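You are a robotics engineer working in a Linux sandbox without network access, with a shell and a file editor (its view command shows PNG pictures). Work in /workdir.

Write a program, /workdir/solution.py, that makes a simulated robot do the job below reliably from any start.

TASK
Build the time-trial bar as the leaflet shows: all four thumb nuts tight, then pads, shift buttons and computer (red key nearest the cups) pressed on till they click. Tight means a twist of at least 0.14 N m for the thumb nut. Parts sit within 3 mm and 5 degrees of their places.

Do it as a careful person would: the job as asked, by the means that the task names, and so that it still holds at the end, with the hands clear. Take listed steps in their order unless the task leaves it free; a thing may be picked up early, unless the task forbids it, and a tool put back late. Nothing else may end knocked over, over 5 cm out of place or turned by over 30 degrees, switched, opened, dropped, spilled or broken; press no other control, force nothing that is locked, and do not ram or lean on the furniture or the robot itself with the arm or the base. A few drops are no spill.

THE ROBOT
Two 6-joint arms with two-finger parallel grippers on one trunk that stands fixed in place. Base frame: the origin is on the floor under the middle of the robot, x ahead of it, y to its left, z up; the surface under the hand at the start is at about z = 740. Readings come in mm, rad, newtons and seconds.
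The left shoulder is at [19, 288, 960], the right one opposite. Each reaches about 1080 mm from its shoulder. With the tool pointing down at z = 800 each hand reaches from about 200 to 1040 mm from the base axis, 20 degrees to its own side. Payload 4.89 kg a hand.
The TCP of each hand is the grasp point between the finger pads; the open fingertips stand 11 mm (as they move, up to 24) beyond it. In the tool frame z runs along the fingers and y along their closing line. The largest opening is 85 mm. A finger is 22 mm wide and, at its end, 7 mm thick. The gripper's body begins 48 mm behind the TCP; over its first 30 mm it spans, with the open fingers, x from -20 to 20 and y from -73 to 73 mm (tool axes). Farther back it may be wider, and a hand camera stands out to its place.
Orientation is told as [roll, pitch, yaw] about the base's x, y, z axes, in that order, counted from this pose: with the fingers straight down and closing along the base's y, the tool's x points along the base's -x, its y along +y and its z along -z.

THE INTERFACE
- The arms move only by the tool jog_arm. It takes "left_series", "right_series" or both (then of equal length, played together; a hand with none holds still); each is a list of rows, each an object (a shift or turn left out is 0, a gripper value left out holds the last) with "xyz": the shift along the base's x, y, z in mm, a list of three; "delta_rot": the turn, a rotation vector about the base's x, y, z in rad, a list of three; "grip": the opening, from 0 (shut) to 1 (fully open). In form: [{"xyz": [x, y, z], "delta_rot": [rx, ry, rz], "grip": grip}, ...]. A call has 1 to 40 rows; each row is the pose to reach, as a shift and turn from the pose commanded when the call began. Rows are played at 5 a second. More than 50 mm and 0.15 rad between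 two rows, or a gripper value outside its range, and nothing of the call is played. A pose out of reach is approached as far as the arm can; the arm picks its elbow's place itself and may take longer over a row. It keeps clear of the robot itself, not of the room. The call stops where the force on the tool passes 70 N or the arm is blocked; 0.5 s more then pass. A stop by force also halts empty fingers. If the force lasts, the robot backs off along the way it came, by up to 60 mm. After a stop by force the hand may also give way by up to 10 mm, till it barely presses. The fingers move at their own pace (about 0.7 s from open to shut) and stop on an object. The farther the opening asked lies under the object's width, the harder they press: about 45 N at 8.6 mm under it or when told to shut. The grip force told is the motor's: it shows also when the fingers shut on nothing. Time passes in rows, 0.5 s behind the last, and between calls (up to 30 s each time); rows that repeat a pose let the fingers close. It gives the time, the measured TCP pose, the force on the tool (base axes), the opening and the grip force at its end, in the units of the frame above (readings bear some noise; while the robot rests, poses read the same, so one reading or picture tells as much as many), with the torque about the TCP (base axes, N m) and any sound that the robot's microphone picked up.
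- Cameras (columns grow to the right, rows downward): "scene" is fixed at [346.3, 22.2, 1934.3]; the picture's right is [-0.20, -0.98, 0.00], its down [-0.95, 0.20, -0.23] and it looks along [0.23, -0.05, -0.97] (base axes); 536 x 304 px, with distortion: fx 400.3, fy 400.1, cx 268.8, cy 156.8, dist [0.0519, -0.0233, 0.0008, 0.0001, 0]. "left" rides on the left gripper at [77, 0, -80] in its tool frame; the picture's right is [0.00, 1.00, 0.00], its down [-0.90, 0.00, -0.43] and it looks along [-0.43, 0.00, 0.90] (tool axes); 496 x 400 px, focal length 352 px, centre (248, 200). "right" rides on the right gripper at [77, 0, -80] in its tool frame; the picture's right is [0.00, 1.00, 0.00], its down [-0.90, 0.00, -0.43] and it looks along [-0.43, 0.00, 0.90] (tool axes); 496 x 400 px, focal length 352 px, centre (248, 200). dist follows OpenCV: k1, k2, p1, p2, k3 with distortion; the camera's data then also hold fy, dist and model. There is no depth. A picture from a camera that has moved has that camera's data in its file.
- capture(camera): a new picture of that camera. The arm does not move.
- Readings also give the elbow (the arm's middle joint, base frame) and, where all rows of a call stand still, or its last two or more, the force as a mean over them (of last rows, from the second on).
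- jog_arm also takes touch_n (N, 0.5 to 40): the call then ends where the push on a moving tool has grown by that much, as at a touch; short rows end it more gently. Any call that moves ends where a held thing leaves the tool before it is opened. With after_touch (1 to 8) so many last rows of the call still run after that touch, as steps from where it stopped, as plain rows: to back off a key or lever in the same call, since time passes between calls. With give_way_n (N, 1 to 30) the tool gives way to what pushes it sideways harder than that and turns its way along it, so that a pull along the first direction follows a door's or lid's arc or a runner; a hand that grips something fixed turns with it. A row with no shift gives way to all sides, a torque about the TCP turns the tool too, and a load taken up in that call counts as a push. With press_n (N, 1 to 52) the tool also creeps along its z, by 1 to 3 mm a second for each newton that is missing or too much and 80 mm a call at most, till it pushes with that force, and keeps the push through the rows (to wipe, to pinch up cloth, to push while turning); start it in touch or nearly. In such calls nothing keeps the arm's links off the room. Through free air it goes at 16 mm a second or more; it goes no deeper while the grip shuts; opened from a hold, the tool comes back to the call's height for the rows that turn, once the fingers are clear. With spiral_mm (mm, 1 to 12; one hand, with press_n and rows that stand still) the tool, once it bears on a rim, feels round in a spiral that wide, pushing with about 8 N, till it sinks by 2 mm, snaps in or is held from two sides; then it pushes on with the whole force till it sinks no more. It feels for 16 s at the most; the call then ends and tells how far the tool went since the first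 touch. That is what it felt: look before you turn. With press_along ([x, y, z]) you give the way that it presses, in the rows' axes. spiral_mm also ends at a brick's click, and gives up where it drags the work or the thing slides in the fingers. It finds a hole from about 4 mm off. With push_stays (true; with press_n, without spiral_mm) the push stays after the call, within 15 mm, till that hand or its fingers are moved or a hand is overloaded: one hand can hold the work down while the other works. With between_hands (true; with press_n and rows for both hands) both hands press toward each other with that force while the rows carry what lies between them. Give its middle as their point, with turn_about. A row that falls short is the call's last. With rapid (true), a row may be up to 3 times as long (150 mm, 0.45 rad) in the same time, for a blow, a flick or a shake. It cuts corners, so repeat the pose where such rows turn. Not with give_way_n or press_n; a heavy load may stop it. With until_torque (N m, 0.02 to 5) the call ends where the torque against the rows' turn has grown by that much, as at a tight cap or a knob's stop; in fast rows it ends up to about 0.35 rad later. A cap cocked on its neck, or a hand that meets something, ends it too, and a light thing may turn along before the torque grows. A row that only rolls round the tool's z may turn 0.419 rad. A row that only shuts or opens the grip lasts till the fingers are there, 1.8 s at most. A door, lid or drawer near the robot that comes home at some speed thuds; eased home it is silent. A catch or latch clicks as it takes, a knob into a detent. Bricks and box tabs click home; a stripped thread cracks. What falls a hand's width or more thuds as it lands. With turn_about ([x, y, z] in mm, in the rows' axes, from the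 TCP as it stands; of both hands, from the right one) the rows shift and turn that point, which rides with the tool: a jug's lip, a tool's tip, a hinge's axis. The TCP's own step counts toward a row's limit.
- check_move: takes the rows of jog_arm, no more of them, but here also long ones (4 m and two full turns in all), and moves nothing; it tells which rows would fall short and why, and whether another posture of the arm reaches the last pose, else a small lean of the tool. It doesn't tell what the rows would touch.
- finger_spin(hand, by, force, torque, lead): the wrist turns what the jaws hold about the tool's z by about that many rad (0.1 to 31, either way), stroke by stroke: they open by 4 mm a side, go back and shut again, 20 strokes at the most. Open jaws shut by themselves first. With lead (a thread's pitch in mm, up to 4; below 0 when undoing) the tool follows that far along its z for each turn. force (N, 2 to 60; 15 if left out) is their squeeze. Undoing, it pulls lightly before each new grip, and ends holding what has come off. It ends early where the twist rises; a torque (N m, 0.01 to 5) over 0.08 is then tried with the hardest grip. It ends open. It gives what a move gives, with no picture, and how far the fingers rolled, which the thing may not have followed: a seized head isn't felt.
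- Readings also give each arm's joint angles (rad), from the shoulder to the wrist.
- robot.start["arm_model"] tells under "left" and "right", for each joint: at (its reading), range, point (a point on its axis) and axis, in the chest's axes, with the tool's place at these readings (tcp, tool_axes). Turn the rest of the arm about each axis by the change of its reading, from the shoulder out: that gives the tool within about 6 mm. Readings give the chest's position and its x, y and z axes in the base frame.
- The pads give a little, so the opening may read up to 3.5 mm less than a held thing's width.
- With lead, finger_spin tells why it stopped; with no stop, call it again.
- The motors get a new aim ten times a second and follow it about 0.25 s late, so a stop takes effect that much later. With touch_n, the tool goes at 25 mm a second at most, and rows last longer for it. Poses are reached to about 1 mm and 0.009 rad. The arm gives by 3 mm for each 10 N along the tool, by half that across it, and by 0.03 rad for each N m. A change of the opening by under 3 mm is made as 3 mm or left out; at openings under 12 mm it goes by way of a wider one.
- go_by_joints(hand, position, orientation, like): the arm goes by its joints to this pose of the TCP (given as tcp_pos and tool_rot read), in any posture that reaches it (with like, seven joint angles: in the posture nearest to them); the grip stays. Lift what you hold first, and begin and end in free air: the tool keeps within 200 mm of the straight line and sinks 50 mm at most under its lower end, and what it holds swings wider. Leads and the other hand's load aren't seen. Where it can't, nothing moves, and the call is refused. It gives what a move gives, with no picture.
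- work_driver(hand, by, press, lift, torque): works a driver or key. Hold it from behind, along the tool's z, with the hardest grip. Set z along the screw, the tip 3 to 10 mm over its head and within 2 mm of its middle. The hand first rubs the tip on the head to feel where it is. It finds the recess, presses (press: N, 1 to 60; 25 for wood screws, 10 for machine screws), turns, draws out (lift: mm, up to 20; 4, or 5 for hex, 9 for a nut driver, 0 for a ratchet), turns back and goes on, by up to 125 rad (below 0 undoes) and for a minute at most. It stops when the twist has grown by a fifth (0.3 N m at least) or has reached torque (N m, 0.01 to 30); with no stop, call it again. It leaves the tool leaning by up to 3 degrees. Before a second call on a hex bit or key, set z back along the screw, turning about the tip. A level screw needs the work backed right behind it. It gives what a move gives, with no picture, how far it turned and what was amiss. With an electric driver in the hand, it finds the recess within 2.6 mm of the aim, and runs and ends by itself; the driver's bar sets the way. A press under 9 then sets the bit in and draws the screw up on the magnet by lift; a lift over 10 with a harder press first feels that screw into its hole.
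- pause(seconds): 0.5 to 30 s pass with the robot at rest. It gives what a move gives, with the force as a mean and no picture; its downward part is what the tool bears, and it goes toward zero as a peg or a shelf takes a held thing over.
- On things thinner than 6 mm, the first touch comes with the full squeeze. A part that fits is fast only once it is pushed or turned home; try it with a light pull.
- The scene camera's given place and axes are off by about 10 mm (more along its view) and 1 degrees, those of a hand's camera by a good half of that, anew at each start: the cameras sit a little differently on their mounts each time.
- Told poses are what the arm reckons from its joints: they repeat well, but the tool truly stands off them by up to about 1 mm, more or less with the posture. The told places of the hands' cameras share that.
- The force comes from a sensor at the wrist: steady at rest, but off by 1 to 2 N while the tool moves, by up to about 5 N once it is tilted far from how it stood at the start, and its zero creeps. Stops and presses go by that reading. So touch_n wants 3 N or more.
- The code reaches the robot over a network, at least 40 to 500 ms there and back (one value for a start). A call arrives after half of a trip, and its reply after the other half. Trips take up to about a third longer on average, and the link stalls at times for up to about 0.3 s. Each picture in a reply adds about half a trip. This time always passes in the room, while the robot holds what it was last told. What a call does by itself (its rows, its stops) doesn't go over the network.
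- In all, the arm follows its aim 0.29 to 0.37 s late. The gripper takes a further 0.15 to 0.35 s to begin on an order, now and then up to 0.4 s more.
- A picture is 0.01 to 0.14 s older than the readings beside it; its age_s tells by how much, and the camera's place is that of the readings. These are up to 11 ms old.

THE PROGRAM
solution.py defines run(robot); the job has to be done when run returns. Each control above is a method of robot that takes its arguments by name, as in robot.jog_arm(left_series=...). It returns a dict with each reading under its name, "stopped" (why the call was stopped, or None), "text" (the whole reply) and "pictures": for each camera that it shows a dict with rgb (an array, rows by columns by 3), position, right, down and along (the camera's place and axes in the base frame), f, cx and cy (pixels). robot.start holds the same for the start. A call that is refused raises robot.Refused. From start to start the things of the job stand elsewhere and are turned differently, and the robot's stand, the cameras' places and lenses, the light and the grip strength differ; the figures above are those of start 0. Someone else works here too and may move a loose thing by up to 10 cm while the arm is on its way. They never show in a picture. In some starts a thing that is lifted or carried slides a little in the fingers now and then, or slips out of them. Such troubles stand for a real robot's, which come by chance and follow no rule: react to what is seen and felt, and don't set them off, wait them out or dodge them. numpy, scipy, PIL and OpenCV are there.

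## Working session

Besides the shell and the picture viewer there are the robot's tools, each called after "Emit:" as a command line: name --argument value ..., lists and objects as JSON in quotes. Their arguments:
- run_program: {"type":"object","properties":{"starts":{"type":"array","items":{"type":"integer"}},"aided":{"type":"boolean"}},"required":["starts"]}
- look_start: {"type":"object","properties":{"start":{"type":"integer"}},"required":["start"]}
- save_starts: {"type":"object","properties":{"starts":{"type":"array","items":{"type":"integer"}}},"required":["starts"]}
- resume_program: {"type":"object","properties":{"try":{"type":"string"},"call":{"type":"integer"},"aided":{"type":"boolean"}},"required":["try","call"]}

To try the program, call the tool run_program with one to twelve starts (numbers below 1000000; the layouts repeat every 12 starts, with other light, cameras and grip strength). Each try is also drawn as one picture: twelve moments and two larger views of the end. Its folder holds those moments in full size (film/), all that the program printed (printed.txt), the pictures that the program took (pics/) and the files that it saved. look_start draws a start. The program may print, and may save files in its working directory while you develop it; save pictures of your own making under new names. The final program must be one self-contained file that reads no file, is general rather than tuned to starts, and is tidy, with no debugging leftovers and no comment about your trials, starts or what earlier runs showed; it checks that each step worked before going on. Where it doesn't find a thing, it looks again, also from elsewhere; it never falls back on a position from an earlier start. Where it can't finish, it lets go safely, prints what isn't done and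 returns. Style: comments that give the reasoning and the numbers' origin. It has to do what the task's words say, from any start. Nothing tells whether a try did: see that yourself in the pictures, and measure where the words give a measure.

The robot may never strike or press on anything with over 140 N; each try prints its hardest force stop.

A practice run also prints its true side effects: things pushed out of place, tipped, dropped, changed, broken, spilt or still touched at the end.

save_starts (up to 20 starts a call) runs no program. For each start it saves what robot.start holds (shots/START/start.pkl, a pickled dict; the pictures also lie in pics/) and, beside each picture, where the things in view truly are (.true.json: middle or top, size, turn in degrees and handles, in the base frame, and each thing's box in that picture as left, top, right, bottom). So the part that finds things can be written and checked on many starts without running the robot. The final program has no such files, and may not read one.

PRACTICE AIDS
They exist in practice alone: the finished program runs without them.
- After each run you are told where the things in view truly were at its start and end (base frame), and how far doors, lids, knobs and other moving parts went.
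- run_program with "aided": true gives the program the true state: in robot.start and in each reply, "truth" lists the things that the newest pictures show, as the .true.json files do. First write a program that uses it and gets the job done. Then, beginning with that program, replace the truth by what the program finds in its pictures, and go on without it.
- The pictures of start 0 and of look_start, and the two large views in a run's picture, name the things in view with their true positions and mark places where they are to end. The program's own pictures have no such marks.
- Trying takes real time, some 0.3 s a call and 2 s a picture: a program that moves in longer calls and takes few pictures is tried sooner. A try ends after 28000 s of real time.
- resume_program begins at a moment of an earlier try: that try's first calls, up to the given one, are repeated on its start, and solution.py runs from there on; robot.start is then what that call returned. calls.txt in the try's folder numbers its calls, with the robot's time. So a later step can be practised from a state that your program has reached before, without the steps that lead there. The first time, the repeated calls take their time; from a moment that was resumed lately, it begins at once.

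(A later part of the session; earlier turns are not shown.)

View /workdir/v/scene0.png

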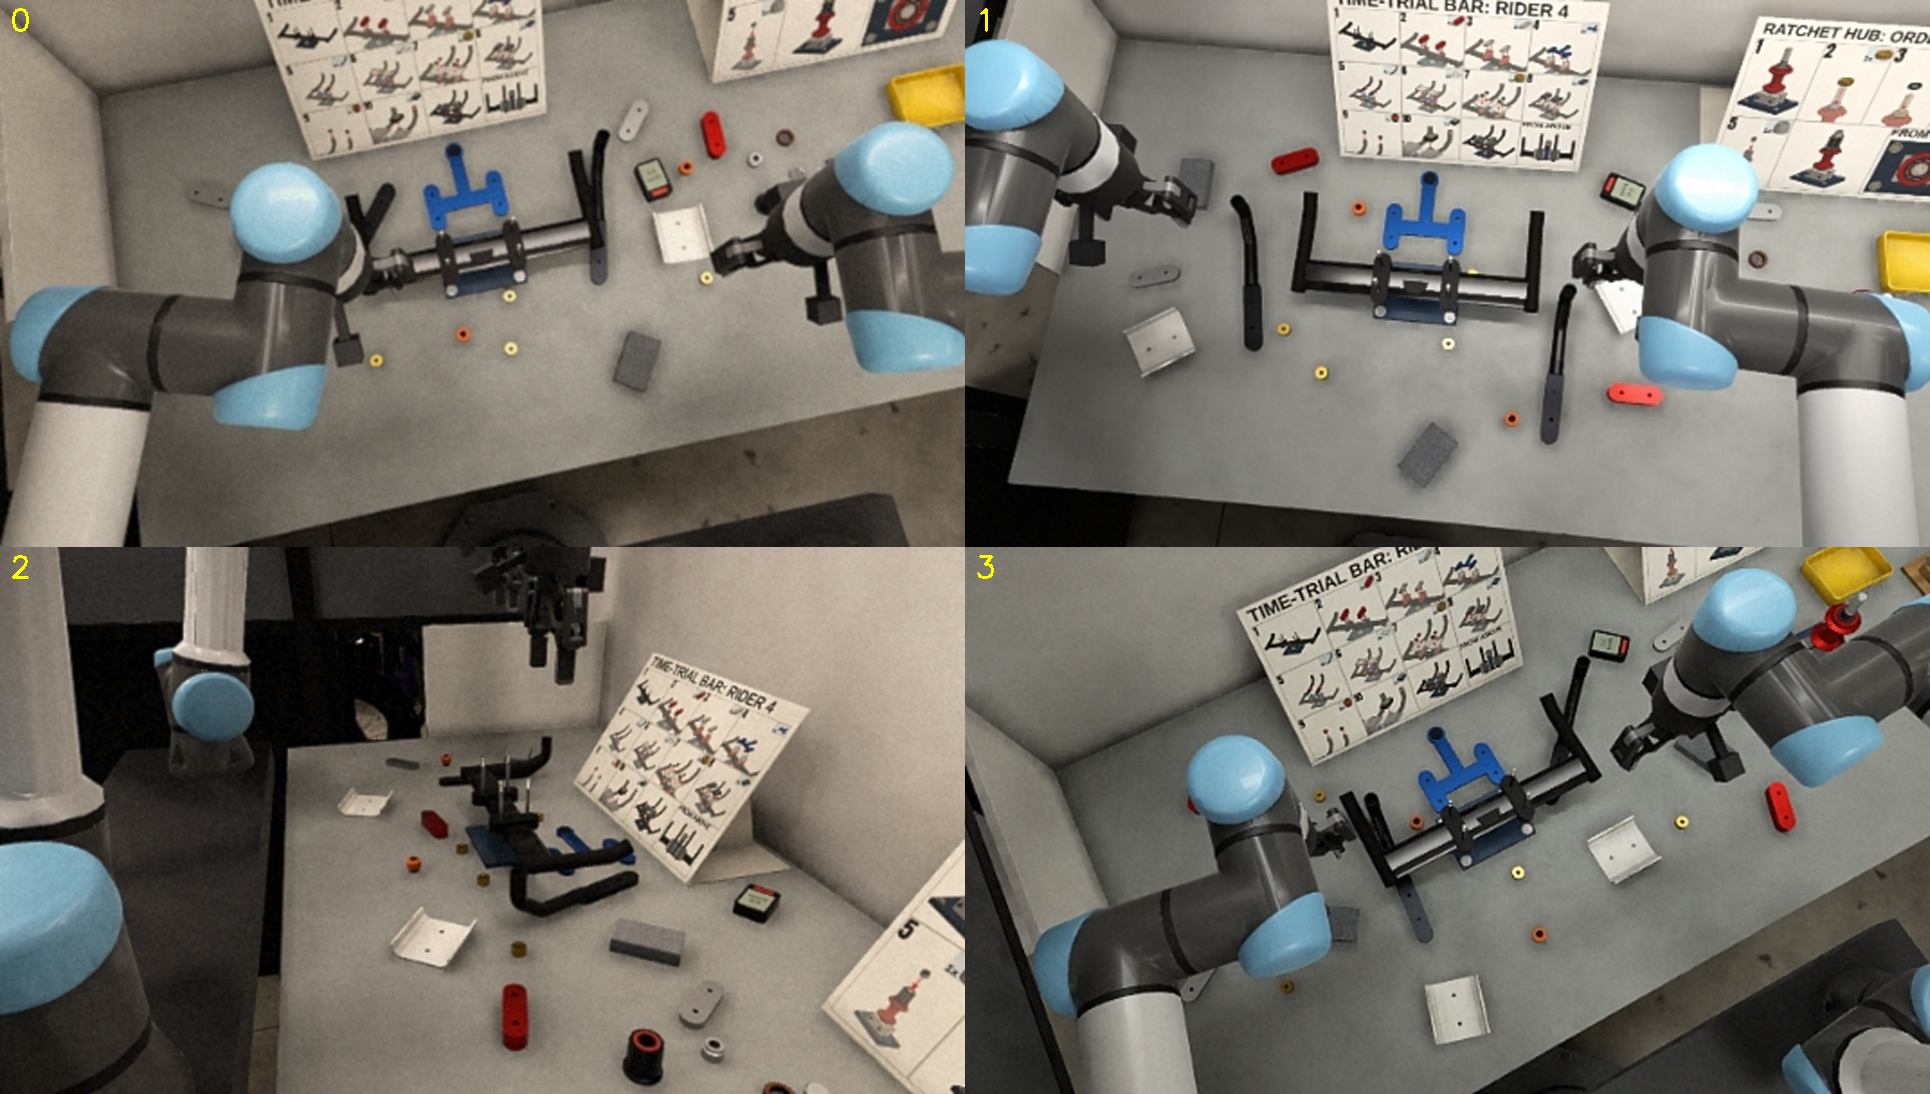

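View /workdir/v/scene1.png

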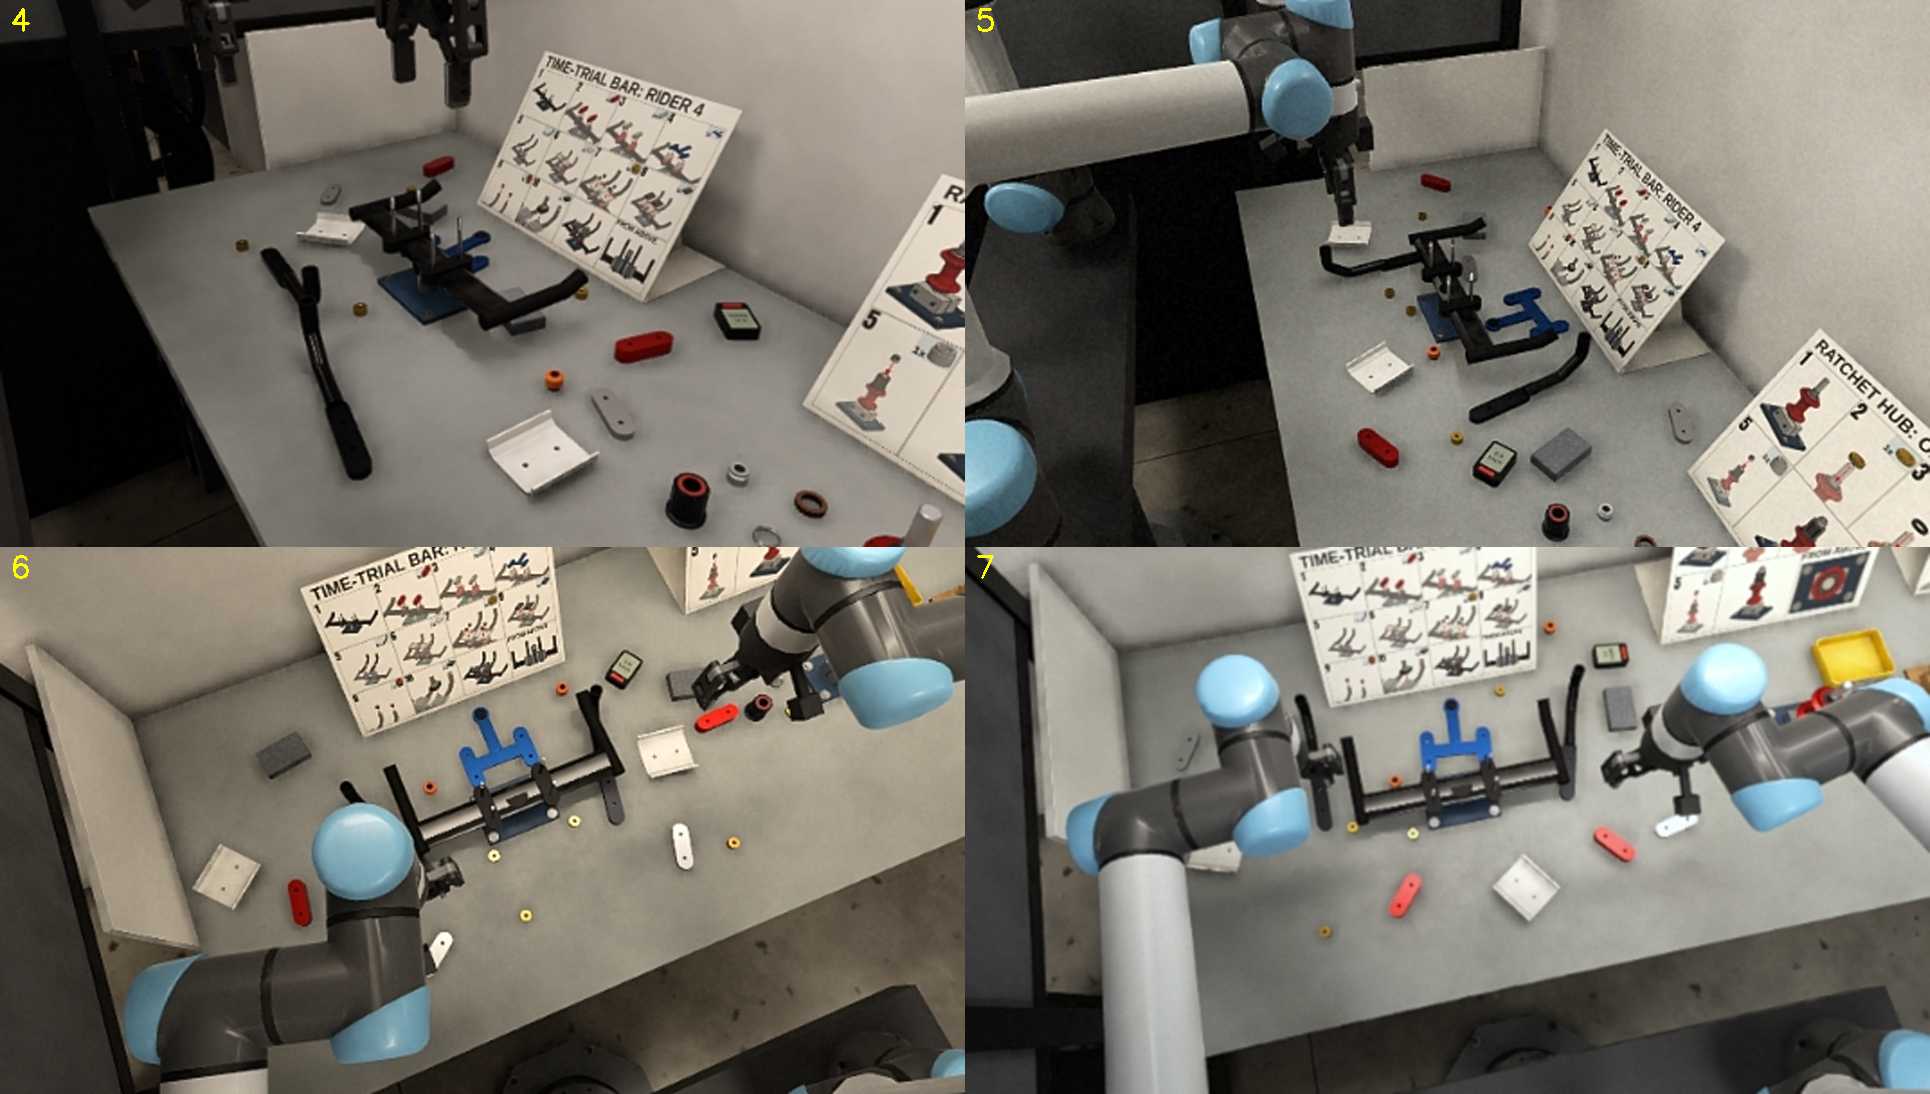

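View /workdir/v/scene2.png

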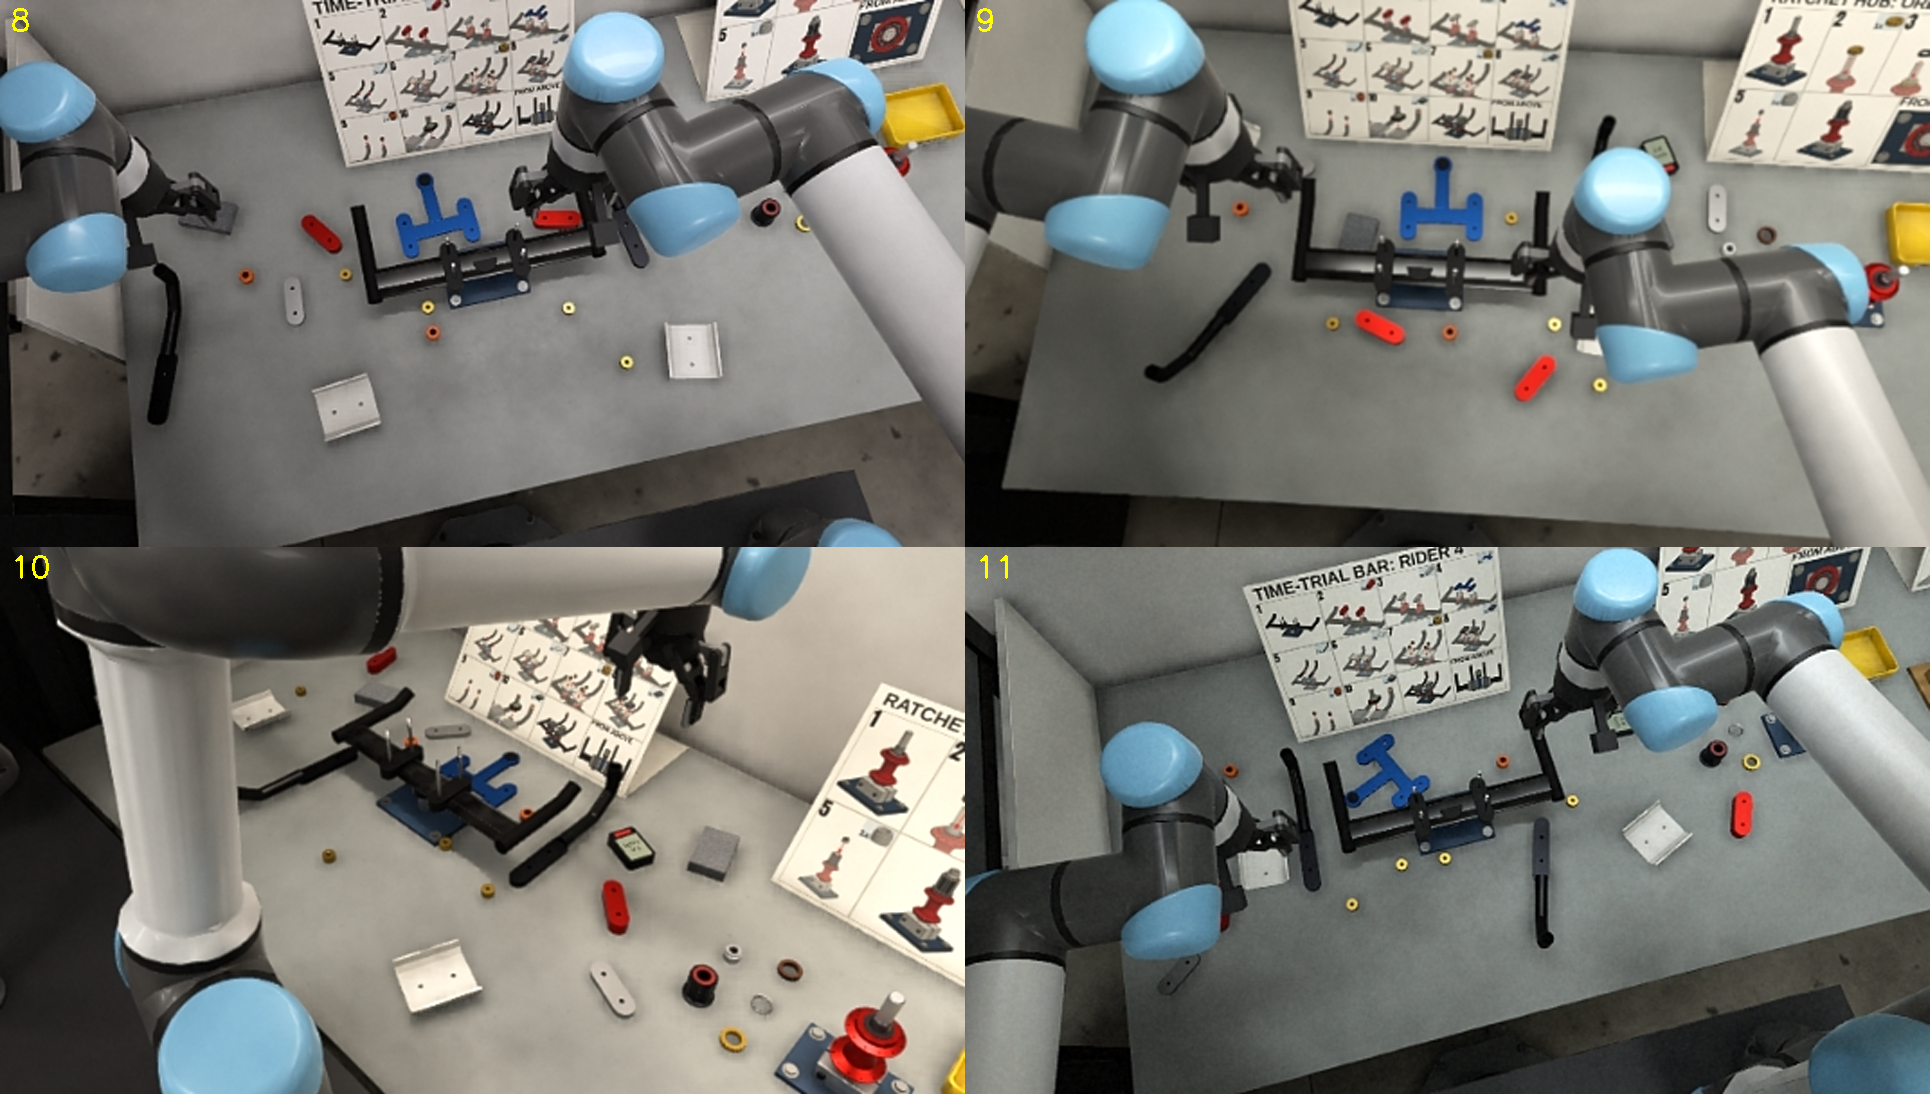

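```bash
cd /workdir; python3 -c "
import json,pickle
for s in range(12):
    d=pickle.load(open(f'shots/{s}/start.pkl','rb'))
    print('---',s,d['left_tcp_pos'],d['right_tcp_pos'],d['chest position'],d['pictures']['scene']['position'], d['pictures']['left']['f'], d['pictures']['right']['f'], d['pictures']['left']['rgb'].shape, d['pictures']['left'].get('dist'))
    t=json.load(open(f'shots/{s}/pics/000_scene.true.json'))['things']
    print('; '.join(f\"{x['name'].split()[-2][:4]}{x['name'].split()[-1][:3]} {int(x['centre'][0])},{int(x['centre'][1])},{int(x['centre'][2])} {int(x['yaw'])}\" for x in t))
names={}
for s in range(12):
    for x in json.load(open(f'shots/{s}/pics/000_scene.true.json'))['things']: names[x['name']]=x
for n in names.values(): print(n)
"
```

```text
--- 0 [545.4, 130.1, 1135.4] [493.0, -343.2, 1101.9] [-0.1, 0.0, 959.9] [ 346.3   22.2 1934.3] 352.2 352.2 (400, 496, 3) None
redris 627,342,750 52; redris 789,-478,750 -94; silvris 861,399,745 152; silvris 846,-350,745 50; bluebri 798,-31,746 -88; barext 720,163,782 53; barext 692,-248,782 -102; armcup 595,485,750 14; armcup 626,-377,750 -92; thumnut 522,166,746 -84; thumnut 582,-69,746 121; armpad 751,327,750 -74; shifbut 534,20,752 -177; thumnut 544,-397,746 -96; thumnut 495,-53,746 158; armpad 434,-249,750 -122
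--- 1 [612.3, 260.3, 1139.6] [590.9, -311.7, 1103.6] [0.1, 0.0, 959.9] [ 324.9 -125.  1971. ] 352.2 352.2 (400, 496, 3) None
redris 868,203,750 23; redris 512,-399,750 0; silvris 640,410,745 17; silvris 846,-598,745 1; bluebri 798,-35,746 -90; barext 649,245,782 -79; barext 545,-273,782 -93; armcup 528,375,750 33; armcup 668,-387,750 120; thumnut 501,106,746 19; armpad 810,372,750 -89; shifbut 788,80,752 34; thumnut 568,178,746 -154; thumnut 567,-95,746 108; armpad 388,-80,750 -123; shifbut 454,-206,752 -155
--- 2 [661.3, 448.5, 1087.3] [547.4, -122.1, 1085.2] [0.0, 0.0, 960.0] [ 265.9 -840.4 1241.8] 352.2 352.2 (400, 496, 3) None
redris 448,157,750 12; redris 444,-339,750 -16; silvris 439,488,745 -131; silvris 659,-369,745 127; bluebri 673,21,746 4; barext 620,354,782 -92; barext 603,-132,782 109; armcup 340,283,750 -22; armcup 385,-175,750 -36; thumnut 477,61,746 -137; thumnut 642,146,746 -175; armpad 703,459,750 155; shifbut 536,468,752 -170; thumnut 486,-45,746 114; thumnut 486,-223,746 -35; armpad 652,-253,750 -127
--- 3 [570.8, 199.1, 1082.0] [499.2, -256.1, 1093.8] [-0.1, -0.0, 960.1] [ 283.6  138.5 1930.6] 352.2 352.2 (400, 496, 3) None
redris 886,309,750 -126; redris 395,-535,750 70; silvris 594,431,745 -147; silvris 759,-563,745 -169; bluebri 730,-92,746 -89; barext 596,79,782 -95; barext 675,-283,782 -132; armcup 359,100,750 -106; armcup 454,-265,750 1; thumnut 516,318,746 130; thumnut 781,138,746 -98; armpad 573,215,750 148; shifbut 658,15,752 24; thumnut 503,-93,746 141; thumnut 450,-378,746 109; armpad 544,-485,750 112
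--- 4 [511.2, 230.3, 1053.0] [574.0, -219.1, 1133.5] [0.0, 0.0, 960.0] [ 269.8 -746.8 1293.9] 352.2 352.2 (400, 496, 3) None
redris 970,417,750 106; redris 860,-272,750 76; silvris 728,421,745 143; silvris 739,-340,745 -21; bluebri 810,101,746 -76; barext 538,145,782 176; barext 476,-140,782 -11; armcup 663,272,750 -138; armcup 626,-346,750 -90; thumnut 519,309,746 141; thumnut 864,349,746 -138; armpad 833,262,750 24; thumnut 886,-120,746 -144; thumnut 593,25,746 -126; armpad 773,-107,750 168; shifbut 715,-261,752 -84
--- 5 [523.4, 201.1, 1149.9] [534.5, -167.5, 1124.9] [-0.1, 0.1, 960.0] [  397.3 -1090.6  1708.3] 352.2 352.2 (400, 496, 3) None
redris 867,447,750 -139; redris 536,-319,750 -150; silvris 835,94,745 -12; silvris 1031,-415,745 -21; bluebri 880,-83,746 96; barext 650,156,782 97; barext 819,-276,782 -77; armcup 615,287,750 69; armcup 582,-145,750 116; thumnut 796,318,746 -84; thumnut 652,63,746 -91; armpad 897,240,750 161; shifbut 1083,239,752 -133; thumnut 679,-3,746 92; thumnut 664,-335,746 -5; armpad 812,-418,750 -67
--- 6 [541.8, 144.5, 1123.5] [638.3, -354.3, 1123.4] [-0.1, 0.0, 960.1] [ 396.3   93.4 1901.7] 352.2 352.2 (400, 496, 3) None
redris 683,335,750 82; redris 713,-506,750 -178; silvris 507,147,745 37; silvris 515,-335,745 -107; bluebri 836,-98,746 -90; barext 724,140,782 -67; barext 718,-273,782 -102; armcup 775,436,750 41; armcup 688,-389,750 -8; thumnut 629,-14,746 -74; thumnut 508,-24,746 -51; armpad 959,274,750 9; shifbut 792,45,752 -175; thumnut 632,-175,746 -162; thumnut 485,-422,746 -43; armpad 796,-498,750 166
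--- 7 [614.8, 320.3, 1061.7] [532.6, -174.8, 1047.1] [0.1, -0.2, 959.9] [ 273.1  191.7 1925.4] 352.2 352.2 (400, 496, 3) None
redris 486,203,750 -131; redris 500,-195,750 -51; silvris 853,558,745 -119; silvris 515,-322,745 12; bluebri 783,47,746 -96; barext 764,322,782 -91; barext 722,-170,782 -107; armcup 646,525,750 -19; armcup 455,-15,750 124; thumnut 453,355,746 -28; thumnut 635,273,746 38; armpad 858,464,750 -69; shifbut 705,179,752 154; thumnut 599,166,746 -57; thumnut 853,-62,746 -105; armpad 764,-284,750 -97
--- 8 [640.0, 310.6, 1078.1] [534.0, -170.0, 1150.8] [-0.1, 0.1, 960.1] [ 212.8   10.5 1950.7] 352.2 352.2 (400, 496, 3) None
redris 727,175,750 -54; redris 667,-229,750 167; silvris 619,238,745 -92; silvris 856,-475,745 -106; bluebri 732,-22,746 -87; barext 583,447,782 -105; barext 675,-340,782 -83; armcup 423,180,750 6; armcup 394,-389,750 78; thumnut 647,147,746 -169; thumnut 508,-210,746 94; armpad 804,359,750 157; shifbut 677,308,752 -49; thumnut 560,21,746 -20; thumnut 398,-279,746 -25; armpad 660,-423,750 -92
--- 9 [584.7, 201.7, 1141.8] [531.4, -178.7, 1049.2] [0.1, -0.0, 959.9] [ 284.   -42.  1927.1] 352.2 352.2 (400, 496, 3) None
redris 514,75,750 -24; redris 448,-175,750 -127; silvris 768,246,745 -145; silvris 751,-470,745 88; bluebri 744,-10,746 -88; barext 505,334,782 57; barext 750,-262,782 -96; armcup 823,362,750 159; armcup 537,-285,750 -96; thumnut 517,151,746 8; thumnut 536,-204,746 23; armpad 657,125,750 -100; shifbut 700,320,752 -66; thumnut 444,-277,746 28; thumnut 713,-128,746 -8; armpad 710,-356,750 -70
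--- 10 [538.4, 156.2, 1085.1] [636.8, -404.4, 1053.4] [0.1, 0.1, 960.1] [ -36.3 -775.9 1536.6] 352.2 352.2 (400, 496, 3) None
redris 792,313,750 104; redris 587,-428,750 -45; silvris 718,42,745 -129; silvris 478,-505,745 -23; bluebri 681,-91,746 -90; barext 443,124,782 86; barext 646,-292,782 -90; armcup 513,334,750 -98; armcup 333,-337,750 -114; thumnut 374,-59,746 131; thumnut 612,341,746 33; armpad 704,211,750 -162; shifbut 640,-218,752 55; thumnut 512,-166,746 -176; thumnut 488,-278,746 116; armpad 774,-469,750 -74
--- 11 [500.9, 251.5, 1088.0] [587.2, -203.9, 1066.6] [-0.1, -0.1, 960.0] [ 195.3   53.9 1904.7] 352.2 352.2 (400, 496, 3) None
redris 546,392,750 -103; redris 477,-541,750 65; silvris 453,477,745 -142; silvris 752,-547,745 -90; bluebri 712,75,746 24; barext 658,225,782 -93; barext 444,-158,782 73; armcup 609,307,750 -94; armcup 482,-383,750 -155; thumnut 541,71,746 -53; thumnut 492,171,746 42; armpad 651,438,750 -30; shifbut 795,336,752 -57; thumnut 532,-6,746 -173; thumnut 580,-259,746 -119; armpad 927,-403,750 -140
{'name': 'tall red riser', 'centre': [477.0, -541.0, 750.0], 'size': [28.0, 84.0, 20.0], 'yaw': 65.0, 'tilt': 0, 'foot_top_z': [740.0, 760.0], 'box': [425, 135, 437, 162]}
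{'name': 'short silver riser', 'centre': [752.0, -547.0, 745.0], 'size': [28.0, 84.0, 10.0], 'yaw': -90.0, 'tilt': 0, 'foot_top_z': [740.0, 750.0]}
{'name': 'blue bridge', 'centre': [712.0, 75.0, 746.0], 'size': [138.0, 150.0, 12.0], 'yaw': 24.0, 'tilt': 0, 'foot_top_z': [740.0, 752.0], 'box': [211, 104, 258, 145]}
{'name': 'bar extension', 'centre': [444.0, -158.0, 782.0], 'size': [28.0, 247.0, 92.0], 'yaw': 73.0, 'tilt': 0, 'foot_top_z': [736.0, 828.0], 'box': [315, 150, 327, 223]}
{'name': 'white arm cup', 'centre': [482.0, -383.0, 750.0], 'size': [84.0, 90.0, 20.0], 'yaw': -155.0, 'tilt': 0, 'foot_top_z': [740.0, 759.0], 'box': [365, 140, 404, 177]}
{'name': 'thumb nut', 'centre': [580.0, -259.0, 746.0], 'size': [20.0, 20.0, 12.0], 'yaw': -119.0, 'tilt': 0, 'foot_top_z': [740.0, 752.0], 'box': [334, 138, 341, 145]}
{'name': 'grey arm pad', 'centre': [927.0, -403.0, 750.0], 'size': [54.0, 88.0, 21.0], 'yaw': -140.0, 'tilt': 0, 'foot_top_z': [740.0, 761.0]}
{'name': 'orange shift button', 'centre': [795.0, 336.0, 752.0], 'size': [23.0, 23.0, 24.0], 'yaw': -57.0, 'tilt': 0, 'foot_top_z': [740.0, 764.0], 'box': [143, 121, 152, 128]}
```

Emit:
look_start --start 1

```text
time: 0.0
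left_tcp_pos: [612.3, 260.3, 1139.6]
left_tool_rot: [-0.002, 0.0, -0.002]
left_force: [0.0, 0.0, 0.0]
left_ft_torque: [0.0, 0.0, 0.0]
left_finger_gap: 85.3
left_grip_force: 0.1
left_joint angles: [0.045, 0.157, 0.0, 1.408, 1.567, 1.569, 0.045]
left_elbow: [126.2, 409.9, 1380.0]
right_tcp_pos: [590.9, -311.7, 1103.6]
right_tool_rot: [-0.002, 0.0, 0.0]
right_force: [0.0, 0.0, 0.0]
right_ft_torque: [0.0, 0.0, 0.0]
right_finger_gap: 85.3
right_grip_force: 0.1
right_joint angles: [-0.047, 0.082, 0.0, 1.585, 1.669, 1.573, -0.047]
right_elbow: [94.9, -414.8, 1383.9]
chest position: [0.1, 0.0, 959.9]
chest axes: [[1.0, -0.0004, 0.0], [0.0004, 1.0, 0.0], [0.0, 0.0, 1.0]]
pictures: runs/002_start1/pics/000_scene.png, runs/002_start1/pics/000_right.png, runs/002_start1/pics/000_left.png
```

```bash
cd /workdir; cat > lib0.py <<'EOF'
import numpy as np, time, pickle, os, sys
from scipy.spatial.transform import Rotation as Rot
R0=np.diag([-1.,1,-1])
def rpy2R(r): return Rot.from_euler('xyz',r).as_matrix()@R0
class Arm:
    def __init__(s,robot,h):
        s.r=robot;s.h=h;s.p=np.array(robot.start[h+'_tcp_pos'],float);s.R=rpy2R(robot.start[h+'_tool_rot']);s.last=robot.start
    def go(s,p,R=None,grip=None,step=45,**kw):
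        p=np.array(p,float); R=s.R if R is None else R
        d=p-s.p; rv=Rot.from_matrix(R@s.R.T).as_rotvec()
        n=int(max(1,np.ceil(np.linalg.norm(d)/step),np.ceil(np.linalg.norm(rv)/.14)))
        rows=[dict(xyz=list(map(float,d*(i+1)/n)),delta_rot=list(map(float,rv*(i+1)/n))) for i in range(n)]
        if grip is not None:
            for r in rows: r['grip']=grip
        rows+= [rows[-1]]*2
        o=s.r.jog_arm(**{s.h+'_series':rows},**kw)
        s.p=p;s.R=R;s.last=o
        if o['stopped']: print('STOPPED',o['stopped'])
        return o
    def look(s,target,dist,az=0,el=64.5):
        # camera looks at target from elevation el, heading az
        R=Rot.from_euler('z',az,degrees=True).as_matrix()@Rot.from_euler('y',-(64.5-el),degrees=True).as_matrix()@R0
        al=R@np.array([-.43,0,.903]); c=np.array(target)-al*dist
        s.go(c-R@np.array([77,0,-80.]),R)
        return s.r.capture(camera=s.h)
EOF
cat lib0.py > solution.py; cat >> solution.py <<'EOF'
def run(robot):
    print(os.getcwd(), os.listdir('.'), os.path.exists('/workdir/lib0.py'), sys.version)
    print([a for a in dir(robot) if not a.startswith('_')])
    L=Arm(robot,'left'); R=Arm(robot,'right')
    t=time.time()
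    o=L.go([550,420,1140]); print(time.time()-t, o.keys(), o['pictures'].keys(), o['text'])
    t=time.time()
    o=R.look([960,-60,900],330,0,35); print(time.time()-t, o.keys(), o['pictures'].keys(), o['text'])
    for z,x in ((960,1000),(840,930)):
        for y in (-170,-60,50):
            R.look([x,y,z],210,0,35)
    R.go([600,-100,1100],R0)
    R.look([650,-35,850],250,0,64.5)
    R.look([650,-35,850],250,0,89)
    R.look([650,-35,850],250,0,30)
    R.look([650,-35,850],250,80,30)
    R.go([600,-300,1100],R0)
EOF
```

```text
(no output)
```

Emit:
run_program --starts '[1]' --aided true

```text
start 1: the program ran to its end; ended at 34 s after 25 calls; force stops 0; side effects: none; picture: runs/003_start1/film.png
truly, at the start (base frame, mm): tall red riser middle [868.0, 203.0, 750.0], turned 23.0 degrees; tall red riser middle [512.0, -399.0, 750.0], turned 0.0 degrees; short silver riser middle [640.0, 410.0, 745.0], turned 17.0 degrees; short silver riser middle [846.0, -598.0, 745.0], turned 1.0 degrees; blue bridge middle [798.0, -35.0, 746.0], turned -90.0 degrees; bar extension middle [649.0, 245.0, 782.0], turned -79.0 degrees; bar extension middle [545.0, -273.0, 782.0], turned -93.0 degrees; white arm cup middle [528.0, 375.0, 750.0], turned 33.0 degrees; white arm cup middle [668.0, -387.0, 750.0], turned 120.0 degrees; thumb nut middle [501.0, 106.0, 746.0], turned 19.0 degrees; grey arm pad middle [810.0, 372.0, 750.0], turned -89.0 degrees; orange shift button middle [788.0, 80.0, 752.0], turned 34.0 degrees; thumb nut middle [568.0, 178.0, 746.0], turned -154.0 degrees; thumb nut middle [567.0, -95.0, 746.0], turned 108.0 degrees; grey arm pad middle [388.0, -80.0, 750.0], turned -123.0 degrees; orange shift button middle [454.0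, -206.0, 752.0], turned -155.0 degrees
truly, at the end (base frame, mm): tall red riser middle [868.0, 203.0, 750.0], turned 23.0 degrees; tall red riser middle [512.0, -399.0, 750.0], turned 0.0 degrees; short silver riser middle [640.0, 410.0, 745.0], turned 17.0 degrees; short silver riser middle [846.0, -598.0, 745.0], turned 1.0 degrees; blue bridge middle [798.0, -35.0, 746.0], turned -90.0 degrees; bar extension middle [649.0, 245.0, 782.0], turned -79.0 degrees; bar extension middle [545.0, -273.0, 782.0], turned -93.0 degrees; white arm cup middle [528.0, 375.0, 750.0], turned 33.0 degrees; white arm cup middle [668.0, -387.0, 750.0], turned 120.0 degrees; thumb nut middle [501.0, 106.0, 746.0], turned 19.0 degrees; grey arm pad middle [810.0, 372.0, 750.0], turned -89.0 degrees; orange shift button middle [788.0, 80.0, 752.0], turned 34.0 degrees; thumb nut middle [568.0, 178.0, 746.0], turned -154.0 degrees; thumb nut middle [567.0, -95.0, 746.0], turned 108.0 degrees; grey arm pad middle [388.0, -80.0, 750.0], turned -123.0 degrees; orange shift button middle [454.0, -206.0, 752.0], turned -155.0 degrees
/workdir/runs/003_start1 ['.link', 'solution.py', 'printed.txt', 'pics'] True 3.13.15 (main, Aug  5 2026, 12:25:43) [GCC 15.3.0]
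['Refused', 'start']
1.148305892944336 dict_keys(['stopped', 'text', 'time', 'left_tcp_pos', 'left_tool_rot', 'left_force', 'left_mean force', 'left_ft_torque', 'left_finger_gap', 'left_grip_force', 'left_joint angles', 'left_elbow', 'right_tcp_pos', 'right_tool_rot', 'right_force', 'right_mean force', 'right_ft_torque', 'right_finger_gap', 'right_grip_force', 'right_joint angles', 'right_elbow', "left joints allow a turn about the tool's z of", 'chest position', 'chest axes', 'truth', 'pictures']) dict_keys([]) time: 1.9
left_tcp_pos: [549.7, 420.4, 1140.1]
left_tool_rot: [-0.002, 0.0, -0.002]
left_force: [0.1, -0.2, 0.5]
left_mean force: [-0.29, 0.37, 0.04]
left_ft_torque: [0.02, -0.03, 0.0]
left_finger_gap: 85.3
left_grip_force: 0.0
left_joint angles: [-0.279, -0.049, 0.0, 1.627, 1.576, 1.569, -0.279]
left_elbow: [42.0, 408.0, 1384.0]
right_tcp_pos: [591.0, -311.4, 1103.6]
right_tool_rot: [-0.002, 0.0, 0.0]
right_force: [0.1, 0.2, -0.3]
right_mean force: [-0.2, -0.11, -0.3]
right_ft_torque: [-0.02, 0.02, -0.02]
right_finger_gap: 85.3
right_grip_force: 0.1
right_joint angles: [-0.047, 0.082, 0.0, 1.585, 1.669, 1.573, -0.047]
right_elbow: [94.9, -414.8, 1383.9]
left joints allow a turn about the tool's z of: [2.793, -3.316]
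chest position: [0.1, 0.1, 959.9]
chest axes: [[1.0, 0.0, 0.0], [0.0, 1.0, 0.0], [0.0, 0.0, 1.0]]
1.9806783199310303 dict_keys(['stopped', 'text', 'taken', 'truth', 'pictures']) dict_keys(['right']) taken
```

```bash
cd /workdir; ls -R runs/003_start1 | head -80; cat runs/003_start1/calls.txt | cut -c1-200 | head -8; cat > mont.py <<'EOF'
import sys,cv2,numpy as np
# usage: mont.py out cols scale [r] files...
out,cols,sc=sys.argv[1],int(sys.argv[2]),float(sys.argv[3]); fs=sys.argv[4:]
rot=fs[0]=='r'
if rot: fs=fs[1:]
ims=[]
for f in fs:
    im=cv2.imread(f)
    if rot: im=im[::-1,::-1]
    im=cv2.resize(im,None,fx=sc,fy=sc,interpolation=cv2.INTER_CUBIC if sc>1 else cv2.INTER_AREA)
    cv2.putText(im,f.split('/')[-1][:-4],(4,14),0,.5,(0,255,255),1)
    ims.append(im)
H=max(i.shape[0] for i in ims);W=max(i.shape[1] for i in ims)
ims=[cv2.copyMakeBorder(i,0,H-i.shape[0],0,W-i.shape[1],0) for i in ims]
while len(ims)%cols: ims.append(np.zeros_like(ims[0]))
cv2.imwrite(out,np.vstack([np.hstack(ims[i:i+cols]) for i in range(0,len(ims),cols)]))
EOF
python3 mont.py v/a.png 3 1.3 r $(ls runs/003_start1/pics/*right.png | sed -n 2,7p)
```

```text
runs/003_start1:
calls.txt
film
film.png
pics
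printed.txt
solution.py

runs/003_start1/film:
00_0s.png
01_7s.png
02_7s.png
03_13s.png
04_13s.png
05_20s.png
06_20s.png
07_27s.png
08_27s.png
09_34s.png
10_34s.png
11_34s.png

runs/003_start1/pics:
000_left.json
000_left.png
000_right.json
000_right.png
000_scene.json
000_scene.png
003_right.json
003_right.png
006_right.json
006_right.png
008_right.json
008_right.png
010_right.json
010_right.png
013_right.json
013_right.png
015_right.json
015_right.png
017_right.json
017_right.png
021_right.json
021_right.png
023_right.json
023_right.png
026_right.json
026_right.png
028_right.json
028_right.png
1 1.9 s jog_arm
2 4.7 s jog_arm
3 4.8 s capture
4 6.8 s jog_arm
5 6.9 s capture
6 8.7 s jog_arm
7 8.8 s capture
8 10.3 s jog_arm
```

View /workdir/v/a.png

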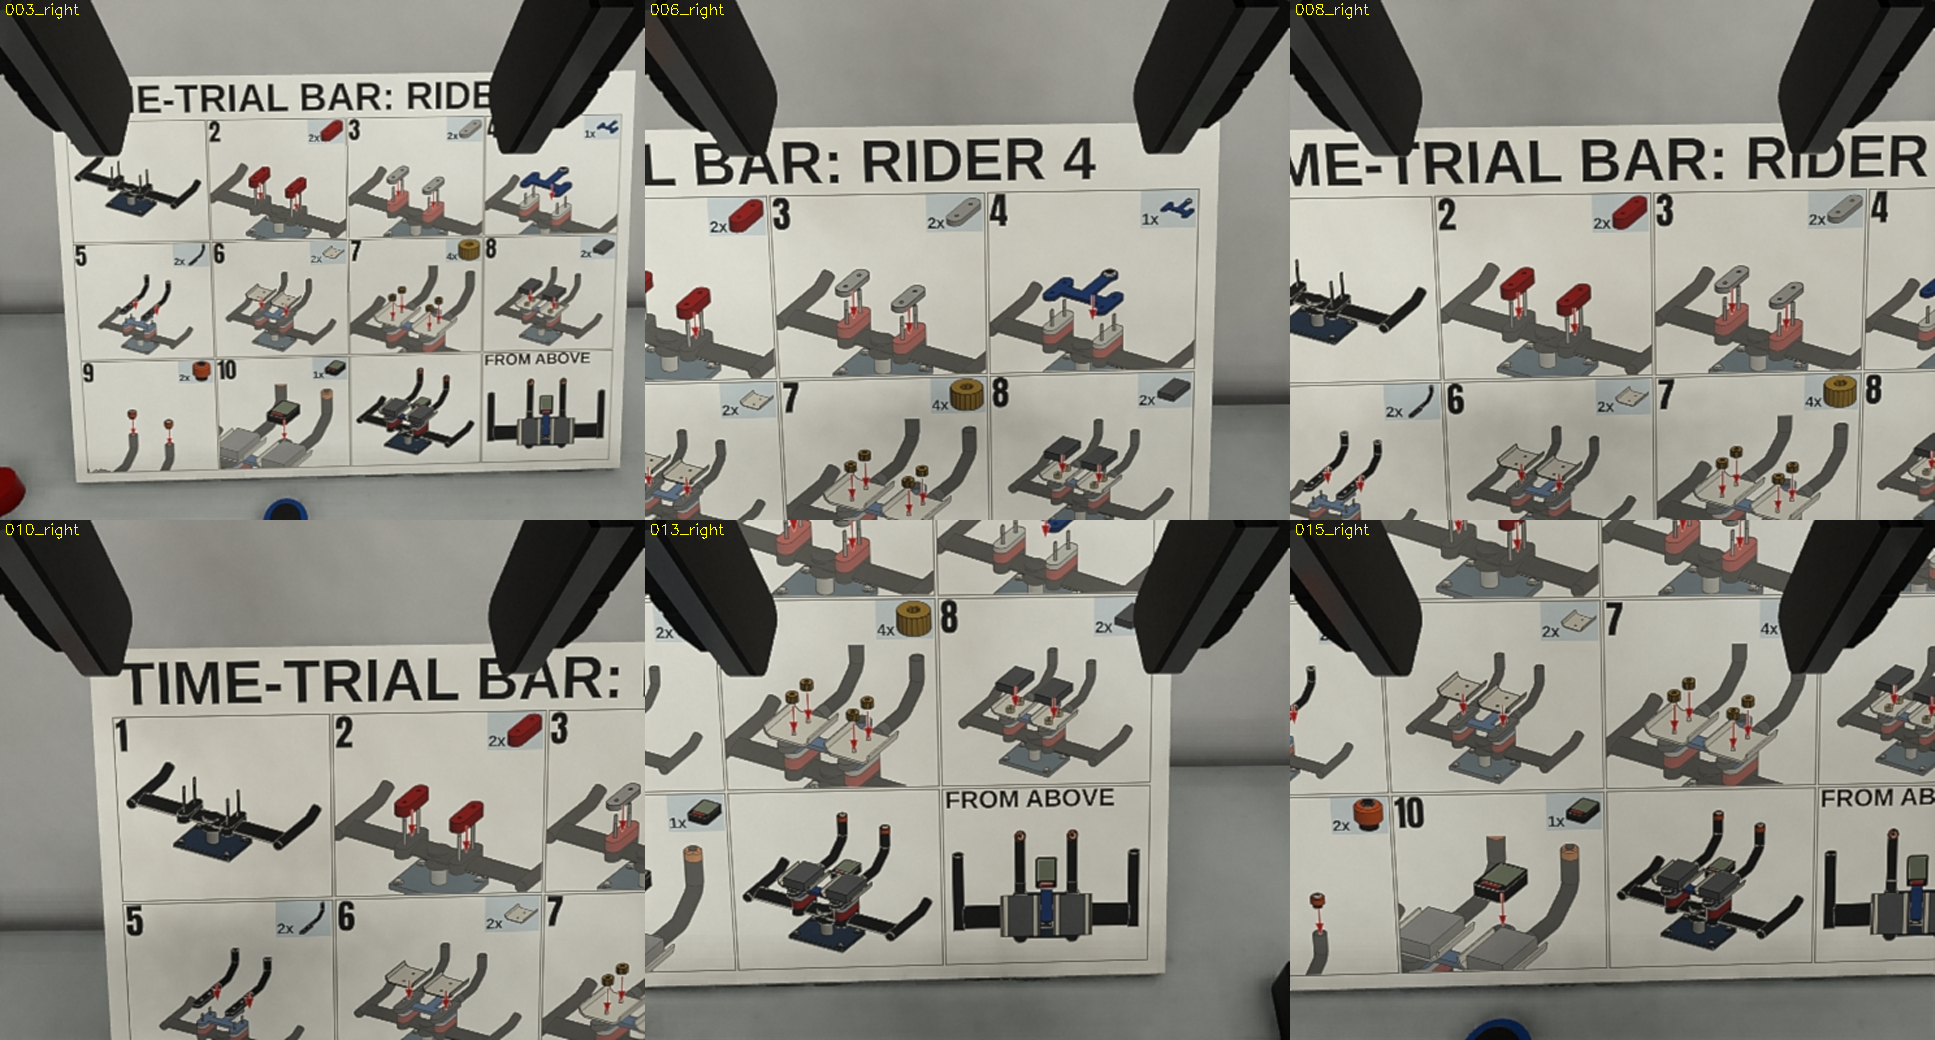

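```bash
cd /workdir; python3 mont.py v/a.png 2 1.8 r $(ls runs/003_start1/pics/*right.png | sed -n 9,12p)
```

```text
(no output)
```

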